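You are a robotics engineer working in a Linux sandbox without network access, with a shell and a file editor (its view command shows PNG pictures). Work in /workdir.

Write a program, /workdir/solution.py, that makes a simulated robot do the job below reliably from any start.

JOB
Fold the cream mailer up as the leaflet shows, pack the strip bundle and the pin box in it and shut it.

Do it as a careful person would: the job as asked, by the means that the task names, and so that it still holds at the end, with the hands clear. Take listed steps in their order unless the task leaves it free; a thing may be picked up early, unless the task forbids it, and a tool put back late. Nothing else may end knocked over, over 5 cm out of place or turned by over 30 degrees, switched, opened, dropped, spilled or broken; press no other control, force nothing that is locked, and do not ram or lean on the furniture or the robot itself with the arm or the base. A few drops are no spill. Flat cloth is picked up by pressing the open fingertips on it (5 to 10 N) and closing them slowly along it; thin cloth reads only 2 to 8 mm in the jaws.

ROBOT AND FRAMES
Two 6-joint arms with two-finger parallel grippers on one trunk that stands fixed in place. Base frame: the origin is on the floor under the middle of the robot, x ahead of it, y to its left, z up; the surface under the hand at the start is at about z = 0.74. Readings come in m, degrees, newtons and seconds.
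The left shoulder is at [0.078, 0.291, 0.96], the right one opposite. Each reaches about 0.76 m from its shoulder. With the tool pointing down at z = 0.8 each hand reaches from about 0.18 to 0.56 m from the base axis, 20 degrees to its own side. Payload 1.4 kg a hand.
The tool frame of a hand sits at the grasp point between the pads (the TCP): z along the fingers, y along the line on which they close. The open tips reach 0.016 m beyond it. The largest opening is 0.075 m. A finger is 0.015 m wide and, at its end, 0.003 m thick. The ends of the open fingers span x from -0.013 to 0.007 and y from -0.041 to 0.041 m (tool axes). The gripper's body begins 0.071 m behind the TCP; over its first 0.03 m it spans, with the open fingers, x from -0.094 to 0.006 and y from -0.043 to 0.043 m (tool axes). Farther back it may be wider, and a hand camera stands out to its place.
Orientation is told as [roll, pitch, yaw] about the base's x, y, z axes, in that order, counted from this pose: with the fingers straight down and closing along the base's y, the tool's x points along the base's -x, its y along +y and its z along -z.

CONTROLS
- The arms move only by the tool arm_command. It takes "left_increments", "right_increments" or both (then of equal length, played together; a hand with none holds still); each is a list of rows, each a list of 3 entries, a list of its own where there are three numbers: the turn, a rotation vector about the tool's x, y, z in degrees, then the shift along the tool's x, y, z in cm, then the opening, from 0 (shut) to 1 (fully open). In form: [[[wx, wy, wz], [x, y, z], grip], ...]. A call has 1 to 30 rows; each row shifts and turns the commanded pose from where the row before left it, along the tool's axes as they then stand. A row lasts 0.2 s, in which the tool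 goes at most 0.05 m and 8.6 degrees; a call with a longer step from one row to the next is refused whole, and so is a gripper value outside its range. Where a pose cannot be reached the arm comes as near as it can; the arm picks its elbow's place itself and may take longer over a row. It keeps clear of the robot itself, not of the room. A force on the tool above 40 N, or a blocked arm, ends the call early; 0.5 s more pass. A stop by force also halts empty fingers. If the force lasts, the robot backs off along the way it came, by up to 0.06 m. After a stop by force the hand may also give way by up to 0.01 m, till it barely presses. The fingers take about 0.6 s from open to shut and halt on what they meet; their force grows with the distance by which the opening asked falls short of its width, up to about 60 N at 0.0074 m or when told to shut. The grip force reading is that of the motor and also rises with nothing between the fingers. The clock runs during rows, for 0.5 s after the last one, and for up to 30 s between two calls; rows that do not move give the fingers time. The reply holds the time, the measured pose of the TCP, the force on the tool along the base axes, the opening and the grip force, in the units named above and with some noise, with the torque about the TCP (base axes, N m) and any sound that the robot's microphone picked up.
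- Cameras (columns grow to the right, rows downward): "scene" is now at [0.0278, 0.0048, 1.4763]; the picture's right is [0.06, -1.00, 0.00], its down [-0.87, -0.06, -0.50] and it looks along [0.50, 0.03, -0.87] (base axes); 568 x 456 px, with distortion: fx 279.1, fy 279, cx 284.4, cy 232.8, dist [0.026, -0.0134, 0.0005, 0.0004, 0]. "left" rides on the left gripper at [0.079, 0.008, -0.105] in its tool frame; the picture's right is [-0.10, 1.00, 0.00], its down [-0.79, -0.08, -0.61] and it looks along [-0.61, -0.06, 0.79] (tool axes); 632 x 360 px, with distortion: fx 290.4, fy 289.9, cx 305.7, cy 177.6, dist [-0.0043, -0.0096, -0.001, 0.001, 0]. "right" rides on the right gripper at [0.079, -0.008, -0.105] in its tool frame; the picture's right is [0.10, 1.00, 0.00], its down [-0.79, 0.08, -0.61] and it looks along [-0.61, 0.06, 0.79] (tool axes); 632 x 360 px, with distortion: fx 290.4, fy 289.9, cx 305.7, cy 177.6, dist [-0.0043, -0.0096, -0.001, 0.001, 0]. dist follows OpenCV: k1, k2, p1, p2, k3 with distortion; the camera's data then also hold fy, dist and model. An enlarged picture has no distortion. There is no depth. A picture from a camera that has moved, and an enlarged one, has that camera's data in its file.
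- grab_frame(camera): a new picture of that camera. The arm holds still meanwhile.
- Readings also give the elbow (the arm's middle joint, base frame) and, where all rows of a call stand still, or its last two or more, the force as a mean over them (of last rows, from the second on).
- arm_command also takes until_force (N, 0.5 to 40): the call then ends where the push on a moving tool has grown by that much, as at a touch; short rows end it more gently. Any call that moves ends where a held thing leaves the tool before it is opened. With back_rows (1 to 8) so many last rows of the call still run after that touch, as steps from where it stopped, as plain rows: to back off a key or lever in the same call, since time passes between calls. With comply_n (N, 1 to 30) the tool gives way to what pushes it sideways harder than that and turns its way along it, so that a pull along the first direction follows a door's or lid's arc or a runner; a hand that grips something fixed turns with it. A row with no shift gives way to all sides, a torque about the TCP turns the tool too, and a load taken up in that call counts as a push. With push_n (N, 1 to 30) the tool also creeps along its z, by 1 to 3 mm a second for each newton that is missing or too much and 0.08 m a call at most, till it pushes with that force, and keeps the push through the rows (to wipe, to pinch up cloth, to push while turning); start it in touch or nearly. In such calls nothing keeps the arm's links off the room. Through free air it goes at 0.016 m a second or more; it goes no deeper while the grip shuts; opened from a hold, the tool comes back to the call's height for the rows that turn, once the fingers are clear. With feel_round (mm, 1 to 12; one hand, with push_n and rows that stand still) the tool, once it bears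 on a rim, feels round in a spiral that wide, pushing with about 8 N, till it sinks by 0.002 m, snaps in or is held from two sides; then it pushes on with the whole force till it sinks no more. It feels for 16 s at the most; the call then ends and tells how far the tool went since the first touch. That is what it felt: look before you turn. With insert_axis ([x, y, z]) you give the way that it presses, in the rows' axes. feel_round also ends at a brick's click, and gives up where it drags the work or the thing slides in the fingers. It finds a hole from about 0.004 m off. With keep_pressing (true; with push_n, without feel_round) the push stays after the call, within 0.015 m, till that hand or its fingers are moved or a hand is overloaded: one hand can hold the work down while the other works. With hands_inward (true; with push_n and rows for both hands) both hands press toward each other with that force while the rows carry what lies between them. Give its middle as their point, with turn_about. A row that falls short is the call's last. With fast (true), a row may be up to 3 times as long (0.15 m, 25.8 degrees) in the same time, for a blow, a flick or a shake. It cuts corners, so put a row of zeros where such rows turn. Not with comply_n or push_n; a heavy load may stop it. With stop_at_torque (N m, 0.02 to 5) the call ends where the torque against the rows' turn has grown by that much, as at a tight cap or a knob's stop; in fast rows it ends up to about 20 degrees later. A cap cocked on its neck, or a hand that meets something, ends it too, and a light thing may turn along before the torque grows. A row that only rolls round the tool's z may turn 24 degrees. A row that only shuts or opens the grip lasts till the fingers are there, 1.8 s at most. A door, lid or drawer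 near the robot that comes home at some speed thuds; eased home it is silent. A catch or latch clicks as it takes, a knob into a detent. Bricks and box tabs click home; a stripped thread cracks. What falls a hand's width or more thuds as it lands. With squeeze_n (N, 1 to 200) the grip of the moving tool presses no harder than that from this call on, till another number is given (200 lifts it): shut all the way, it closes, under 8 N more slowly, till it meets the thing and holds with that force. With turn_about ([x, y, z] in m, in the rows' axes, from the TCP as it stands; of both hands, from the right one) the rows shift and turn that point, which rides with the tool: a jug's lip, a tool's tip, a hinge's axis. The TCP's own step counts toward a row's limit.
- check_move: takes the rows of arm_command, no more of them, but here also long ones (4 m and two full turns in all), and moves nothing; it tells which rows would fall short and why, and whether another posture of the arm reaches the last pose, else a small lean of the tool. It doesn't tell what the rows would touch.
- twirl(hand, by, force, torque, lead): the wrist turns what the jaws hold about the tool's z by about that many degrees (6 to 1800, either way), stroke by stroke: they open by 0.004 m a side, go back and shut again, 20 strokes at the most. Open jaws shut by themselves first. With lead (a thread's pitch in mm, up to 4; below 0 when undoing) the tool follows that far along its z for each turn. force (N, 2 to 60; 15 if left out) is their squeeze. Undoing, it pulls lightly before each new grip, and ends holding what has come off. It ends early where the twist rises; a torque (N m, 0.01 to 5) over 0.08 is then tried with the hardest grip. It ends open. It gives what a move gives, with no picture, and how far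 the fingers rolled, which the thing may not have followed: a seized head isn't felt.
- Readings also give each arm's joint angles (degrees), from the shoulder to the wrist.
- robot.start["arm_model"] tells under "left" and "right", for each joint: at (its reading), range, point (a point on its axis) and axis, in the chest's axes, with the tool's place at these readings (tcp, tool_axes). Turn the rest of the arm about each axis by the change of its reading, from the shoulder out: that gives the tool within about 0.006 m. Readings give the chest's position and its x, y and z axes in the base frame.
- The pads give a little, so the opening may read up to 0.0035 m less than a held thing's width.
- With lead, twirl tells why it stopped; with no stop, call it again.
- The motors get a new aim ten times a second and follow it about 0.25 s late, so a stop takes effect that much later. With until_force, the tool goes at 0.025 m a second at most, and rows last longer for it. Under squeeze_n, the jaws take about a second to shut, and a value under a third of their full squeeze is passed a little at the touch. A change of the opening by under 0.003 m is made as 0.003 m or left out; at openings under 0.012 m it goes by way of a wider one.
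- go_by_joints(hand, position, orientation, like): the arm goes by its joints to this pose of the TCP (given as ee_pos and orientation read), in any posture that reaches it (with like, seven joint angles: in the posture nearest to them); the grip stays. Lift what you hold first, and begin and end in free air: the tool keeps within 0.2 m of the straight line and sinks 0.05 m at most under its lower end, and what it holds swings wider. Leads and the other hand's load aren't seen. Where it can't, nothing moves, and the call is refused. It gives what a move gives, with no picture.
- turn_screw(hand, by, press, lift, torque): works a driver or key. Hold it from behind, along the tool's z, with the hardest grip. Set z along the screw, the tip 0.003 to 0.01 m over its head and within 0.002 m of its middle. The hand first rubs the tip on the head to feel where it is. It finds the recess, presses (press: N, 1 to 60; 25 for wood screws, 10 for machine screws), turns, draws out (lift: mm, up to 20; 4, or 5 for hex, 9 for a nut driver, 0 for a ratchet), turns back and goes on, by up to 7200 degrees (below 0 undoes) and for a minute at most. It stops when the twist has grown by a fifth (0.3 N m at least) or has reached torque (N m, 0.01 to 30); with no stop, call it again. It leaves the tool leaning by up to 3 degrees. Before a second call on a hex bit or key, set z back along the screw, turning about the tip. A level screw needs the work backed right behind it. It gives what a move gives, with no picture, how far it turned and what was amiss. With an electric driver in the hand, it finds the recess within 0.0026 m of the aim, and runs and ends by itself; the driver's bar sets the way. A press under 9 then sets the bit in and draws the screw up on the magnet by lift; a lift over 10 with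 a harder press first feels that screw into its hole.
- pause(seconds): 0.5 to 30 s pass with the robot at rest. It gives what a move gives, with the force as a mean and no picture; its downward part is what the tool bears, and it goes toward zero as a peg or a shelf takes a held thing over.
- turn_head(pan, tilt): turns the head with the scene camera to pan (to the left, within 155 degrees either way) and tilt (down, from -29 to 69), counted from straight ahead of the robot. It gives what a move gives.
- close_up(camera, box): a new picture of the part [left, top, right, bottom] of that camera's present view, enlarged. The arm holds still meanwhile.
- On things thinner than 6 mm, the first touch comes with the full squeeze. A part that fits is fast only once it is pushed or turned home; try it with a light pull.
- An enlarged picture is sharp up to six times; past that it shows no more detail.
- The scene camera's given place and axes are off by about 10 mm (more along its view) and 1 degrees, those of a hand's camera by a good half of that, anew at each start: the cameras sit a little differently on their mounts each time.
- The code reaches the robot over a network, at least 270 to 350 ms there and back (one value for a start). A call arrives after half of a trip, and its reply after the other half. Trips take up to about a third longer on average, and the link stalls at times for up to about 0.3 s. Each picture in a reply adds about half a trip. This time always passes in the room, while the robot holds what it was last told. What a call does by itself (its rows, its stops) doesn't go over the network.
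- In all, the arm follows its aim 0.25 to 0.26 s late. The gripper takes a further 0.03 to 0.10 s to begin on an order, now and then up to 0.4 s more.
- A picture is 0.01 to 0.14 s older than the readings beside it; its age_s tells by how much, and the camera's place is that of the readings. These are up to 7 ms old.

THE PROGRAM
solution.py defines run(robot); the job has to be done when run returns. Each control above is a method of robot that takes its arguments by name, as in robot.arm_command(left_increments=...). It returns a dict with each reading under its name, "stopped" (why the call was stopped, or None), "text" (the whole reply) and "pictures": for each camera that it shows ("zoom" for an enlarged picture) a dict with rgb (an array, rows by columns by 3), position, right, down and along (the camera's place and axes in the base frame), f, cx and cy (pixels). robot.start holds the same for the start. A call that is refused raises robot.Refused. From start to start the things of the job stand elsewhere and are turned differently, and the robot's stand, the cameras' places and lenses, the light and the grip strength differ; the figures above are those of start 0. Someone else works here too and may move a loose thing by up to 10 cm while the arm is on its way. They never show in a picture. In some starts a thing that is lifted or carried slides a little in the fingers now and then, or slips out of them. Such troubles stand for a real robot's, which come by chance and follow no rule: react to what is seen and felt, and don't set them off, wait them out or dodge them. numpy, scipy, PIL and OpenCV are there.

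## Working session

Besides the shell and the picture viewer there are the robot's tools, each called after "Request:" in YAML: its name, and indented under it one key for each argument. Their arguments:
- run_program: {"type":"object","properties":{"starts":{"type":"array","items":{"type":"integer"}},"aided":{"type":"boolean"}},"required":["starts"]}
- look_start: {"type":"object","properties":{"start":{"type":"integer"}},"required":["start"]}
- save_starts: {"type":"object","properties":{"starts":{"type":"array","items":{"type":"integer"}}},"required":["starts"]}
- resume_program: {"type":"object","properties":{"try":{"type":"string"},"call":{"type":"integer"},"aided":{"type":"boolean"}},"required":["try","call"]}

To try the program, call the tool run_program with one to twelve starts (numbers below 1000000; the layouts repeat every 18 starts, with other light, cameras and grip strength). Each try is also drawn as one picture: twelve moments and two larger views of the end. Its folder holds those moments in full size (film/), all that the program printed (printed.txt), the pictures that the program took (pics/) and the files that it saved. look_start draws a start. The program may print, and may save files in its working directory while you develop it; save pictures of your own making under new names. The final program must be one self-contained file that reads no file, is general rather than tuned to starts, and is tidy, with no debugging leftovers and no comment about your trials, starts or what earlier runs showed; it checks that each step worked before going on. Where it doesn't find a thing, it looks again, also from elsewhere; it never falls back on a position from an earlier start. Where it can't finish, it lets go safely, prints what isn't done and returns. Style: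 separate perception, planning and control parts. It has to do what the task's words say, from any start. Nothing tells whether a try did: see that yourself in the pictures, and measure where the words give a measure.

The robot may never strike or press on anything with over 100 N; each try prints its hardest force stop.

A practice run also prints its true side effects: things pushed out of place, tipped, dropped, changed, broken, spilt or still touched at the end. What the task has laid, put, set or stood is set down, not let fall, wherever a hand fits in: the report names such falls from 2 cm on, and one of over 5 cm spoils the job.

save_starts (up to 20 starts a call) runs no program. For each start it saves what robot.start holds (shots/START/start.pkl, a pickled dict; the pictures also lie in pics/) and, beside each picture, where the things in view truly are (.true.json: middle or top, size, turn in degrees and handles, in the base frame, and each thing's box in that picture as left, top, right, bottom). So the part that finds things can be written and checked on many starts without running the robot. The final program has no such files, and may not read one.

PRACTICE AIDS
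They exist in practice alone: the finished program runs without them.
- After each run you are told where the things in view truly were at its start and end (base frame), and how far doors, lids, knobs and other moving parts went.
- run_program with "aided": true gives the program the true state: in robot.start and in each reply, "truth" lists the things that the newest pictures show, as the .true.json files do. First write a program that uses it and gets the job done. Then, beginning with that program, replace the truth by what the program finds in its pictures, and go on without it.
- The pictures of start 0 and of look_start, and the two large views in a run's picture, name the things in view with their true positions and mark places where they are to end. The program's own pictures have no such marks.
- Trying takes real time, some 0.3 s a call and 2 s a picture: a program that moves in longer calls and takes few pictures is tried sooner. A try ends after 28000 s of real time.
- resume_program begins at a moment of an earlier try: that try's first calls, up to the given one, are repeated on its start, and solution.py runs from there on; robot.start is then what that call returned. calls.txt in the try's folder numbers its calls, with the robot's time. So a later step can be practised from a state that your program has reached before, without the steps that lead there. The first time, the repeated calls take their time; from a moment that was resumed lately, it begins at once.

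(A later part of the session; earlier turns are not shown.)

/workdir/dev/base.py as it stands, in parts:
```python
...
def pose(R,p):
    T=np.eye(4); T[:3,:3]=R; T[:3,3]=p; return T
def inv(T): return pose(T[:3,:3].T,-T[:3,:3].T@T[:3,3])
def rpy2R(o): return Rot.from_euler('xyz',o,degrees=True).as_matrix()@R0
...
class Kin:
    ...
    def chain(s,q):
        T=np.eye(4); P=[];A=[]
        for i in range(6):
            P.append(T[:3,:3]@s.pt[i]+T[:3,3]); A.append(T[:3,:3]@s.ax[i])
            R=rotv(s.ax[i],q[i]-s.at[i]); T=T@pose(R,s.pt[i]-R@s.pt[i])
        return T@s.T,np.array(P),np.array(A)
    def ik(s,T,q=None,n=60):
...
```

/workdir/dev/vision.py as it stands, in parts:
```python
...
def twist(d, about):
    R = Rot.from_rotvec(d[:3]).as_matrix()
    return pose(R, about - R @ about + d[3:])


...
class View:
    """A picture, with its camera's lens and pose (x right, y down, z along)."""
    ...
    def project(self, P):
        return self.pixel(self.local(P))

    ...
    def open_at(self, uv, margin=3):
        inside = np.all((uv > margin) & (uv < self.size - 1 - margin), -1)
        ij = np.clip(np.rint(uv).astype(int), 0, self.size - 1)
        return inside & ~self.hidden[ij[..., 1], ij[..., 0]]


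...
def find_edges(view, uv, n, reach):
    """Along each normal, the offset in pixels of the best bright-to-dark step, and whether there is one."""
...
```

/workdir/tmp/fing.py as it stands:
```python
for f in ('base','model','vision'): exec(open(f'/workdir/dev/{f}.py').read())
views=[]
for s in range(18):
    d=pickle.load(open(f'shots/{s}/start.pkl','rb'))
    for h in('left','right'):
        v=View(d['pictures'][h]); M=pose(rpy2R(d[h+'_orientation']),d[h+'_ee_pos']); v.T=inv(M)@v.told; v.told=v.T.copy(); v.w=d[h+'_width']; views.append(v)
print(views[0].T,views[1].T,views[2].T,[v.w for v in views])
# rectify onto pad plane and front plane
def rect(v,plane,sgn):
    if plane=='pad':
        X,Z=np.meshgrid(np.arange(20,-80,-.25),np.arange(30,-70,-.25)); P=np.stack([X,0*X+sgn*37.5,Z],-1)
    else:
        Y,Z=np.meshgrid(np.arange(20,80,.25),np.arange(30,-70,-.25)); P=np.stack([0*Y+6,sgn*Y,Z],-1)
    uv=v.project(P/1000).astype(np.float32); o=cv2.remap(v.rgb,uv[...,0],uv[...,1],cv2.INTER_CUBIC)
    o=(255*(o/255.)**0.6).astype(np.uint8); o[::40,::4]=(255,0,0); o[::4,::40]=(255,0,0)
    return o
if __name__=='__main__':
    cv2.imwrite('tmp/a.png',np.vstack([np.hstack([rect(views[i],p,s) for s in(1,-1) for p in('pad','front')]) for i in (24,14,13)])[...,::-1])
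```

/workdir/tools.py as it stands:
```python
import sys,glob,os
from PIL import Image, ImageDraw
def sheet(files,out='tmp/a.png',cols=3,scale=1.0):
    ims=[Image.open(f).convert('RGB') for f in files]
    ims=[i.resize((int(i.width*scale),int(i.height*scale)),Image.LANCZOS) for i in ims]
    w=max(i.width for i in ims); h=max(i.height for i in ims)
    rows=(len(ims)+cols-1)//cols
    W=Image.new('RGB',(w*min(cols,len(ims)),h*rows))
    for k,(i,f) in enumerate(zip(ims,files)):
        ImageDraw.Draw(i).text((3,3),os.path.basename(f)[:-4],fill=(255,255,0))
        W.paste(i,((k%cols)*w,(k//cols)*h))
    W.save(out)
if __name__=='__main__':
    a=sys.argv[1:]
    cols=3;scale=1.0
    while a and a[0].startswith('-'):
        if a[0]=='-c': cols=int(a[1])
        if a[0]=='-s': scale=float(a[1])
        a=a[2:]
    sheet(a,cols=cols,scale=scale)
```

```bash
cd /workdir && cat > tmp/stiff.py <<'EOF'
for f in ('base','model','vision'): exec(open(f'/workdir/dev/{f}.py').read())
for s in (12,7):
    start,log,pics=pickle.load(open(f'runs/012_start{s}/log.pkl','rb'))
    K=Kin(start['arm_model']['left'],np.array(start['chest position']))
    E=[];TAU=[]
    for tag,C,r in log:
        q=np.array(r['left_joint angles'])[[0,1,3,4,5,6]]; M=pose(rpy2R(r['left_orientation']),r['left_ee_pos'])
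        qm,_=K.ik(M,q); qc,_=K.ik(C,q); F,P,A=K.chain(qm)
        J=np.r_[np.cross(A,F[:3,3]-P).T,A.T]
        tau=J.T@np.r_[r['left_wrist_force'],r['left_torque']]
        E.append(qm-qc);TAU.append(tau)
        if s==12 and tag in('still',) or (s==12 and tag=='step' and len(E)%2==0 and len(E)<80) or (s==12 and tag=='shear' and len(E)%2==0): print(tag,(qm-qc).round(2),tau.round(2),(qm-q).round(1) if tag=='still' else (M[:3,3]*1000).round(1), '' if tag=='still' else (C[:3,3]*1000).round(1))
    E=np.radians(E);TAU=np.array(TAU)
    for j in range(6):
        p=np.polyfit(E[:,j],TAU[:,j],1); print(j,'Kp',p.round(2),'res',np.std(TAU[:,j]-np.polyval(p,E[:,j])).round(3))
EOF
python3 tmp/stiff.py; python3 tools.py -c 3 -s 0.8 $(ls runs/012_start12/pics/0{03,04,06,08,10,12,13}*.png 2>/dev/null); ls runs/012_start12/pics/*.png
```

```text
still [ 0.21  0.73 -0.31 -0.01  0.52 -0.61] [-0.1  -0.16 -0.82 -0.55  0.02  0.01] [-0.1 -0.  -0.   0.1  0.  -0.1] 
still [-0.07 -0.8   0.56 -0.87  0.24  0.65] [ 0.12  0.21  1.03  0.76 -0.03  0.14] [ 0.  0. -0. -0. -0. -0.] 
still [ 0.21  1.01 -0.73  0.91 -0.49 -0.54] [-0.17 -0.14 -1.05 -0.76  0.07 -0.16] [ 0.1 -0.1  0.1 -0.   0.   0. ] 
still [-0.34 -0.65  0.52 -0.74 -0.83  0.34] [-0.25  0.21  0.78  0.52  0.06  0.05] [ 0.  -0.   0.1 -0.  -0.1  0. ] 
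still [-0.2  -0.62 -0.41  0.5  -0.62 -0.47] [ 0.17 -0.25 -0.07  0.06 -0.12 -0.01] [-0.  -0.1  0.1  0.   0.1  0. ] 
still [ 0.26 -0.63  0.64 -0.86  0.8  -0.29] [ 0.26  0.37  0.85  0.42  0.   -0.06] [ 0.  -0.1  0.  -0.1 -0.   0.1] 
still [ 0.27  0.61 -0.21 -0.72 -0.41 -0.2 ] [-0.32 -0.04 -0.37 -0.32  0.14 -0.05] [-0.  -0.1  0.  -0.   0.   0.1] 
still [-0.06 -0.71  0.61  0.1  -0.34  0.68] [-0.42  0.27  1.11  0.76  0.12 -0.03] [ 0.  -0.  -0.   0.  -0.   0.1] 
still [ 0.17 -1.08  0.74 -0.7   0.48  0.58] [ 0.66  0.31  1.22  0.82 -0.07  0.05] [ 0.  -0.1  0.  -0.   0.  -0. ] 
still [-0.06  0.94 -0.64  0.65 -0.3  -0.04] [-0.89 -0.25 -1.18 -0.72  0.42 -0.09] [ 0.1 -0.   0.1 -0.   0.1  0.1] 
still [-0.24  0.03  0.48 -0.43  0.66 -0.58] [-0.12  0.16  0.52  0.27  0.2  -0.11] [ 0.  -0.1  0.1 -0.   0.1  0.1] 
still [ 0.29 -0.89  0.63 -0.73  0.81  0.54] [0.15 0.18 1.08 0.78 0.06 0.04] [-0.  -0.1  0.1 -0.1 -0.   0. ] 
still [-0.15  0.55 -0.63  0.94 -0.44 -0.33] [ 0.13 -0.13 -0.77 -0.5  -0.06 -0.06] [ 0.  -0.1  0.1  0.   0.  -0.1] 
still [ 0.    0.65 -0.34 -0.52  0.26  0.44] [ 0.12  0.1  -0.46 -0.53 -0.13  0.  ] [ 0.  -0.   0.   0.1  0.   0.1] 
step [ 0.27 -0.48  0.54 -0.66  0.6  -0.24] [ 0.19  0.06  0.28  0.22 -0.07  0.06] [396.6 210.1 811.6] [396. 210. 811.]
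step [ 0.27  0.01  0.47 -0.57  0.6  -0.23] [-0.17  0.5   0.95  0.51  0.12 -0.01] [395.5 210.4 813.1] [396. 210. 815.]
step [ 0.3   0.31  0.59 -0.7   0.6  -0.2 ] [ 0.05  0.7   1.11  0.51  0.05 -0.08] [394.5 210.5 814.9] [396. 210. 819.]
step [ 0.26 -0.06  0.18 -0.02  0.6  -0.14] [ 0.02  0.34  0.6   0.33  0.08 -0.03] [395.2 210.5 814.8] [396. 210. 815.]
step [ 0.26 -0.47 -0.08  0.55  0.6  -0.14] [ 0.31  0.19  0.51  0.36 -0.1   0.01] [395.5 210.4 814.4] [396. 210. 811.]
step [ 0.23 -0.85 -0.32  0.67  0.5  -0.18] [ 0.06 -0.44 -0.01  0.33  0.02  0.01] [397.4 209.8 813.4] [396. 210. 807.]
step [ 0.19 -0.85 -0.49  0.63  0.5  -0.21] [ 0.17 -0.36 -0.33 -0.01  0.    0.01] [398.7 209.7 809.9] [396. 210. 803.]
step [ 0.22 -1.03 -0.32  0.65  0.5  -0.19] [ 0.36 -0.58  0.02  0.4  -0.08 -0.  ] [398.1 209.7 806.4] [396. 210. 799.]
step [ 0.21 -0.83 -0.56  0.79  0.5  -0.2 ] [ 0.27 -0.4  -0.17  0.13 -0.11 -0.02] [398.6 209.6 802.1] [396. 210. 795.]
step [ 0.18 -0.48 -0.19  0.17  0.5  -0.22] [-0.04 -0.2  -0.07  0.04  0.06 -0.03] [397.9 210.  802.5] [396. 210. 799.]
step [ 0.18 -0.06  0.03 -0.37  0.5  -0.23] [ 0.42 -0.26 -0.25 -0.1  -0.14  0.03] [397.6 210.1 803. ] [396. 210. 803.]
step [ 0.16  0.32  0.33 -0.65  0.5  -0.24] [ 0.03  0.03 -0.54 -0.54  0.08 -0.02] [395.9 210.7 803.7] [396. 210. 807.]
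step [ 0.18 -0.41  0.88 -0.66  0.5  -0.22] [ 0.    0.73  1.76  1.09  0.05 -0.01] [398.3 209.9 806.2] [399.9 209.  807. ]
step [ 0.17 -0.82  0.61 -0.69  0.5  -0.24] [ 0.33  0.46  1.36  0.94 -0.11  0.02] [405.  208.2 809.4] [403.7 207.9 807. ]
step [ 0.12 -0.72  0.47 -0.55  0.5  -0.19] [ 0.13  0.88  2.5   1.73 -0.05  0.03] [409.  207.4 809.4] [407.6 206.9 807. ]
step [ 0.16 -0.02 -0.82 -0.06  0.49 -0.25] [-0.13 -0.72 -0.77 -0.3   0.13 -0.1 ] [409.2 207.1 809.7] [403.7 207.9 807. ]
step [ 0.16  0.68 -0.38  0.4   0.5  -0.14] [ 0.15 -0.49 -1.6  -1.15 -0.03 -0.04] [399.  209.8 804.6] [399.9 209.  807. ]
step [ 0.28  1.09 -0.6   0.71  0.5  -0.12] [-0.35 -0.65 -2.39 -1.71  0.23 -0.1 ] [394.  210.4 803.2] [396. 210. 807.]
step [ 0.22  1.07 -0.42  0.64  0.5  -0.08] [-0.29  0.07 -0.99 -0.89  0.16 -0.08] [389.4 212.  802.8] [392.1 211.  807. ]
step [ 0.11  1.   -0.39  0.68  0.5  -0.19] [-0.11 -0.7  -1.88 -1.24  0.09 -0.03] [385.6 213.8 803.2] [388.3 212.1 807. ]
step [ 0.19  0.94 -0.29  0.55  0.5  -0.11] [-0.01 -0.34 -1.54 -1.13  0.05 -0.  ] [381.7 214.3 803.2] [384.4 213.1 807. ]
step [ 0.18  0.26  0.76  0.18  0.5  -0.11] [ 0.4   0.77  0.87  0.32 -0.18  0.03] [382.2 214.2 803.6] [388.3 212.1 807. ]
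step [ 0.18 -0.38  0.59 -0.21  0.5  -0.13] [-0.    0.45  1.29  0.88  0.05 -0.02] [390.4 212.  807.2] [392.1 211.  807. ]
step [ 0.14 -0.78  0.58 -0.59  0.5  -0.17] [-0.05  0.53  1.65  1.12  0.04 -0.  ] [397.  210.5 809.3] [396. 210. 807.]
step [ 0.38 -0.75  0.49 -0.54  0.5   0.37] [0.04 0.61 1.52 0.96 0.01 0.03] [397.8 212.5 809.4] [397.  213.9 807. ]
shear [ 0.24 -5.54 -1.2   7.75  0.39  0.53] [ 0.49 -6.02 -1.51  1.92 -0.15  0.09] [398.8 208.5 753.3] [400.8 208.7 712. ]
shear [ 0.23 -5.06 -1.16  9.43  0.37  0.52] [ 0.42 -5.63 -0.97  2.3  -0.12  0.05] [399.6 208.3 753. ] [410.5 206.1 712. ]
shear [ 0.28 -4.82 -2.41  9.04  0.38  0.57] [ 0.17 -7.48 -4.01  0.67 -0.03  0.07] [399.1 208.1 753.4] [400.8 208.7 712. ]
shear [ 0.25 -4.96 -2.95  7.82  0.4   0.55] [ 0.24 -7.66 -4.47  0.27 -0.03  0.05] [398.8 208.4 753.5] [391.2 211.3 712. ]
shear [ 0.32 -5.31 -3.13  6.34  0.42  0.61] [ 0.03 -8.68 -5.12  0.21  0.04  0.03] [397.8 208.3 753.8] [381.5 213.9 712. ]
shear [ 0.28 -5.69 -1.73  6.53  0.41  0.57] [ 0.35 -6.43 -1.92  1.73 -0.04  0.05] [398.3 208.4 753.5] [391.2 211.3 712. ]
shear [ 0.72 -5.6  -1.52  7.22  0.1   0.91] [ 0.53 -6.86 -2.26  1.71 -0.16  0.13] [398.8 209.5 753.5] [397.3 214.8 712. ]
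shear [ 0.98 -5.54 -1.55  7.33 -2.    1.08] [ 1.38 -6.21 -2.17  1.48 -0.71  0.24] [399.2 211.7 753.4] [399.9 224.5 712. ]
shear [ 0.   -5.5  -1.69  7.42 -2.   -0.1 ] [-0.13 -6.37 -1.6   2.   -0.07 -0.07] [398.6 208.6 753.6] [397.3 214.8 712. ]
shear [-0.39 -5.49 -1.73  7.42 -0.2  -0.4 ] [-0.41 -6.44 -2.08  1.68  0.11 -0.08] [398.2 206.4 753.6] [394.7 205.2 712. ]
shear [-0.71 -5.48 -1.7   7.43  1.69 -0.72] [-0.94 -6.33 -1.9   1.78  0.53 -0.18] [397.6 204.1 753.5] [392.1 195.5 712. ]
shear [ 0.27 -5.47 -1.72  7.43  1.7   0.46] [ 0.41 -6.75 -2.38  1.58 -0.06  0.08] [398.3 207.2 753.5] [394.7 205.2 712. ]
0 Kp [49.09 -0.04] res 0.253
1 Kp [68.93  0.31] res 0.964
2 Kp [87.46  0.26] res 0.537
3 Kp [8.46 0.28] res 0.688
4 Kp [ 5.39 -0.03] res 0.142
5 Kp [ 7.06 -0.  ] res 0.05
0 Kp [48.3   0.06] res 0.262
1 Kp [70.7   0.24] res 1.111
2 Kp [85.7   0.18] res 0.729
3 Kp [9.6  0.26] res 0.839
4 Kp [ 6.46 -0.03] res 0.123
5 Kp [6.27 0.  ] res 0.058
runs/012_start12/pics/000_left.png
runs/012_start12/pics/000_right.png
runs/012_start12/pics/000_scene.png
runs/012_start12/pics/003_left.png
runs/012_start12/pics/004_zoom.png
runs/012_start12/pics/007_left.png
runs/012_start12/pics/009_left.png
runs/012_start12/pics/011_left.png
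runs/012_start12/pics/014_left.png
runs/012_start12/pics/015_zoom.png
```

View /workdir/tmp/a.png

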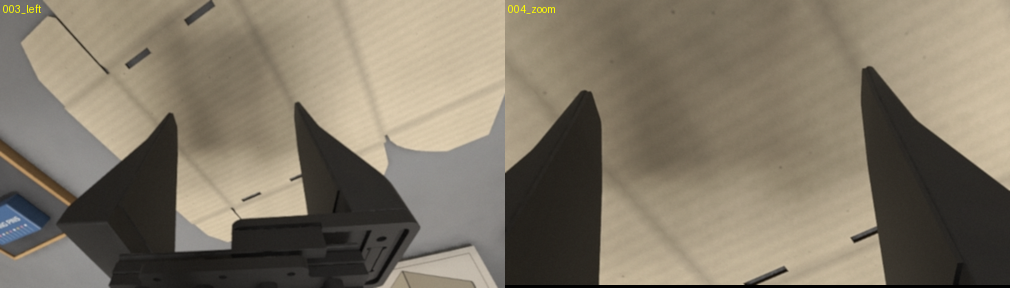

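```bash
cd /workdir && cat > tmp/fing2.py <<'EOF'
exec(open('/workdir/tmp/fing.py').read().split("print(views")[0])
from scipy.optimize import least_squares
from scipy.sparse import lil_matrix
groups=[[v] for v in views]
for s,gi in ((12,24),(7,14)):
    start,log,pics=pickle.load(open(f'runs/012_start{s}/log.pkl','rb'))
    for r,p in pics:
        v=View(p); M=pose(rpy2R(r['left_orientation']),r['left_ee_pos']); v.T=inv(M)@v.told; v.told=groups[gi][0].told.copy(); print((v.T-v.told)[:3,3]*1000,r['left_width'],v.f,v.c,v.size); v.w=r['left_width']; groups[gi].append(v)
NOM=[pose(groups[i][0].told[:3,:3],np.mean([g[0].told[:3,3] for g in groups[i::2]],0)) for i in(0,1)]
print(NOM, np.std([g[0].told[:3,3] for g in groups[0::2]],0))
V=np.array([(-45,0,-29),(-6,0,16),(6,0,16),(6,2.5,16),(6,9,-15),(6,25,-55),(6,25,-62)],float)
def samples(n):
    out=[]
    for i,c in enumerate((14,4,1,10,14,2)):
        out+=[(i,(k+.5)/c) for k in range(c)]
    return np.array([o[0] for o in out]),np.array([o[1] for o in out])
SI,SS=samples(0)
def pts(V,v,T,sg,ds=0):
    P=V[SI]+(V[SI+1]-V[SI])*(SS+ds)[:,None]; P=P*[1,sg,1]/1000+[0,sg*v.w/2,0]; v.T=T; return v.project(P)
X=np.zeros((len(groups),6))
def cam(g,x): return twist(np.r_[np.radians(x[:3]),x[3:]/1000],np.array([0,0,0.016]))@NOM[g%2]
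for v in sum(groups,[]):
    v.light=-np.log(cv2.GaussianBlur(v.rgb.astype(np.float32),(0,0),0.7).mean(2)+60)
for it,reach in enumerate((30,25,20,14,10,6,4,3,2,2,2,2)):
    M=[]
    for g,G in enumerate(groups):
        for v in G:
            if (it<6 and v is not G[0]) or v.w<0.02: continue
            for sg in(1,-1):
                uv=pts(V,v,cam(g,X[g]),sg); t=pts(V,v,cam(g,X[g]),sg,0.01)-uv; n=t[:,::-1]*[1,-1]/np.linalg.norm(t,axis=1,keepdims=True)*sg
                n*=np.sign(n[25,0]*sg)
                k=v.f[0]/290
                off,ok=find_edges(v,uv,n,int(reach*k)); ok&=v.open_at(uv)
                if v.w<0.05: ok&=SI>1
                if it<6: ok&=SI<5
                M.append((g,v,sg,uv+n*off[:,None],n,ok,k))
    def res(x):
        VV=V0+x[:21].reshape(7,3); XX=x[21:].reshape(-1,6); out=[]
        for g,v,sg,tg,n,ok,k in M: out.append(np.sum((pts(VV,v,cam(g,XX[g]),sg)-tg)*n,1)[ok]/max(0.4,reach/5)/k**.5)
        sd=np.ones((7,3))*(2 if it>=6 else .01); sd[2]=0.01; sd[3,[0,2]]=0.01; sd[1,1:]=0.01
        return np.r_[np.concatenate(out),x[:21]/sd.ravel(),(XX/[.5,.5,.5,6,6,6]).ravel()]
    if it==0: V0=V.copy()
    x0=np.r_[(V-V0).ravel(),X.ravel()]; r0=res(x0); S=lil_matrix((len(r0),len(x0)),dtype=int); i=0
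    for g,v,sg,tg,n,ok,k in M: S[i:i+ok.sum(),:21]=1; S[i:i+ok.sum(),21+6*g:27+6*g]=1; i+=ok.sum()
    for j in range(len(x0)): S[i+j,j]=1
    from scipy.optimize._numdiff import approx_derivative
    for _ in range(3):
        r=res(x0); J=approx_derivative(res,x0,method='2-point',sparsity=S,abs_step=1e-3).toarray(); w=np.ones(len(r)); w[:i]=1/(1+(r[:i]/2)**2)**2
        x0=x0-np.linalg.solve(J.T@(J*w[:,None]),J.T@(w*r))
    V=V0+x0[:21].reshape(7,3); X=x0[21:].reshape(-1,6); print(reach,np.median(np.abs(r[:i])).round(2),np.mean(np.abs(r[:i])<2).round(2))
print(V.round(2)); print(X.mean(0).round(2),X.std(0).round(2)); print(X[[24,25,14,20,21,26,27]].round(1))
ims=[]
for g in (24,14,13,7,8,30):
    v=groups[g][0]; im=cv2.resize(v.rgb,None,fx=2,fy=2,interpolation=cv2.INTER_CUBIC)
    for sg in(1,-1):
        for p in pts(V,v,cam(g,X[g]),sg): cv2.circle(im,tuple(np.rint((p+.5)*2-.5).astype(int)),1,(255,0,0),-1)
    ims.append(im[200:650,150:1100])
cv2.imwrite('tmp/a.png',np.vstack([np.hstack(ims[i:i+2]) for i in(0,2,4)])[...,::-1])
EOF
time python3 tmp/fing2.py
```

```text
[0.2452 0.4221 0.3067] 0.0749 [290.4 289.9] [305.7 177.6] [632 360]
[0.2452 0.4221 0.3067] 0.0749 [645.7 645.7] [306.7 195.4] [632 357]
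[0.0271 0.8574 0.1883] 0.0528 [290.4 289.9] [305.7 177.6] [632 360]
[0.1089 0.8822 0.1282] 0.0301 [290.4 289.9] [305.7 177.6] [632 360]
[0.2058 0.8575 0.1285] 0.0109 [290.4 289.9] [305.7 177.6] [632 360]
[0.2055 0.8573 0.2285] 0.0 [290.4 289.9] [305.7 177.6] [632 360]
[0.1086 0.882  0.2282] 0.0 [645.7 645.7] [306.7 195.4] [632 357]
[-0.2408 -0.1689 -0.0149] 0.075 [290.4 289.9] [305.7 177.6] [632 360]
[-0.2408 -0.1689 -0.0149] 0.075 [645.7 645.7] [306.7 195.4] [632 357]
[-0.1489  0.1049  0.4618] 0.053 [290.4 289.9] [305.7 177.6] [632 360]
[-0.054   0.0734  0.4624] 0.0301 [290.4 289.9] [305.7 177.6] [632 360]
[-0.0229  0.1684  0.5624] 0.0109 [290.4 289.9] [305.7 177.6] [632 360]
[0.0404 0.042  0.5629] 0.0 [290.4 289.9] [305.7 177.6] [632 360]
[0.0404 0.042  0.5629] 0.0 [645.7 645.7] [306.7 195.4] [632 357]
[array([[-0.0985, -0.786 , -0.6104,  0.0793],
       [ 0.9951, -0.0788, -0.0591,  0.0077],
       [-0.0017, -0.6132,  0.7899, -0.1039],
       [ 0.    ,  0.    ,  0.    ,  1.    ]]), array([[ 0.0979, -0.7863, -0.6101,  0.0793],
       [ 0.9952,  0.0769,  0.0606, -0.0078],
       [-0.0007, -0.6131,  0.79  , -0.105 ],
       [ 0.    ,  0.    ,  0.    ,  1.    ]])] [0.0006 0.0007 0.0004]
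30 0.16 0.97
25 0.16 1.0
20 0.18 1.0
14 0.24 0.99
10 0.28 0.99
6 0.34 0.95
4 0.23 0.98
3 0.17 0.99
2 0.22 0.97
2 0.22 0.97
2 0.22 0.97
2 0.22 0.97
[[-44.97   1.7  -28.95]
 [ -7.23   0.    16.  ]
 [  6.    -0.    16.  ]
 [  6.     2.57  16.  ]
 [  6.07   7.33 -10.65]
 [  6.59  24.5  -52.91]
 [  6.15  25.01 -62.01]]
[-0.    0.05 -0.03  0.29 -0.14  1.05] [0.33 0.4  0.27 4.2  4.26 4.9 ]
[[-0.2  0.3 -0.4 -4.5  6.1 -4. ]
 [-0.5 -0.4 -0.2 -1.1  6.3  5.4]
 [ 0.2 -0.  -0.2  4.  -2.8  2.5]
 [ 0.3  0.4 -0.2  3.3  0.9 -0.1]
 [ 0.1  0.5  0.   4.8 -2.1 -5.4]
 [-0.5  0.9 -0.4 10.  -1.5 -4.1]
 [-0.6  0.3 -0.1 -2.3 -4.9  6.4]]
real	0m9.821s
user	0m12.952s
sys	0m0.377s
```

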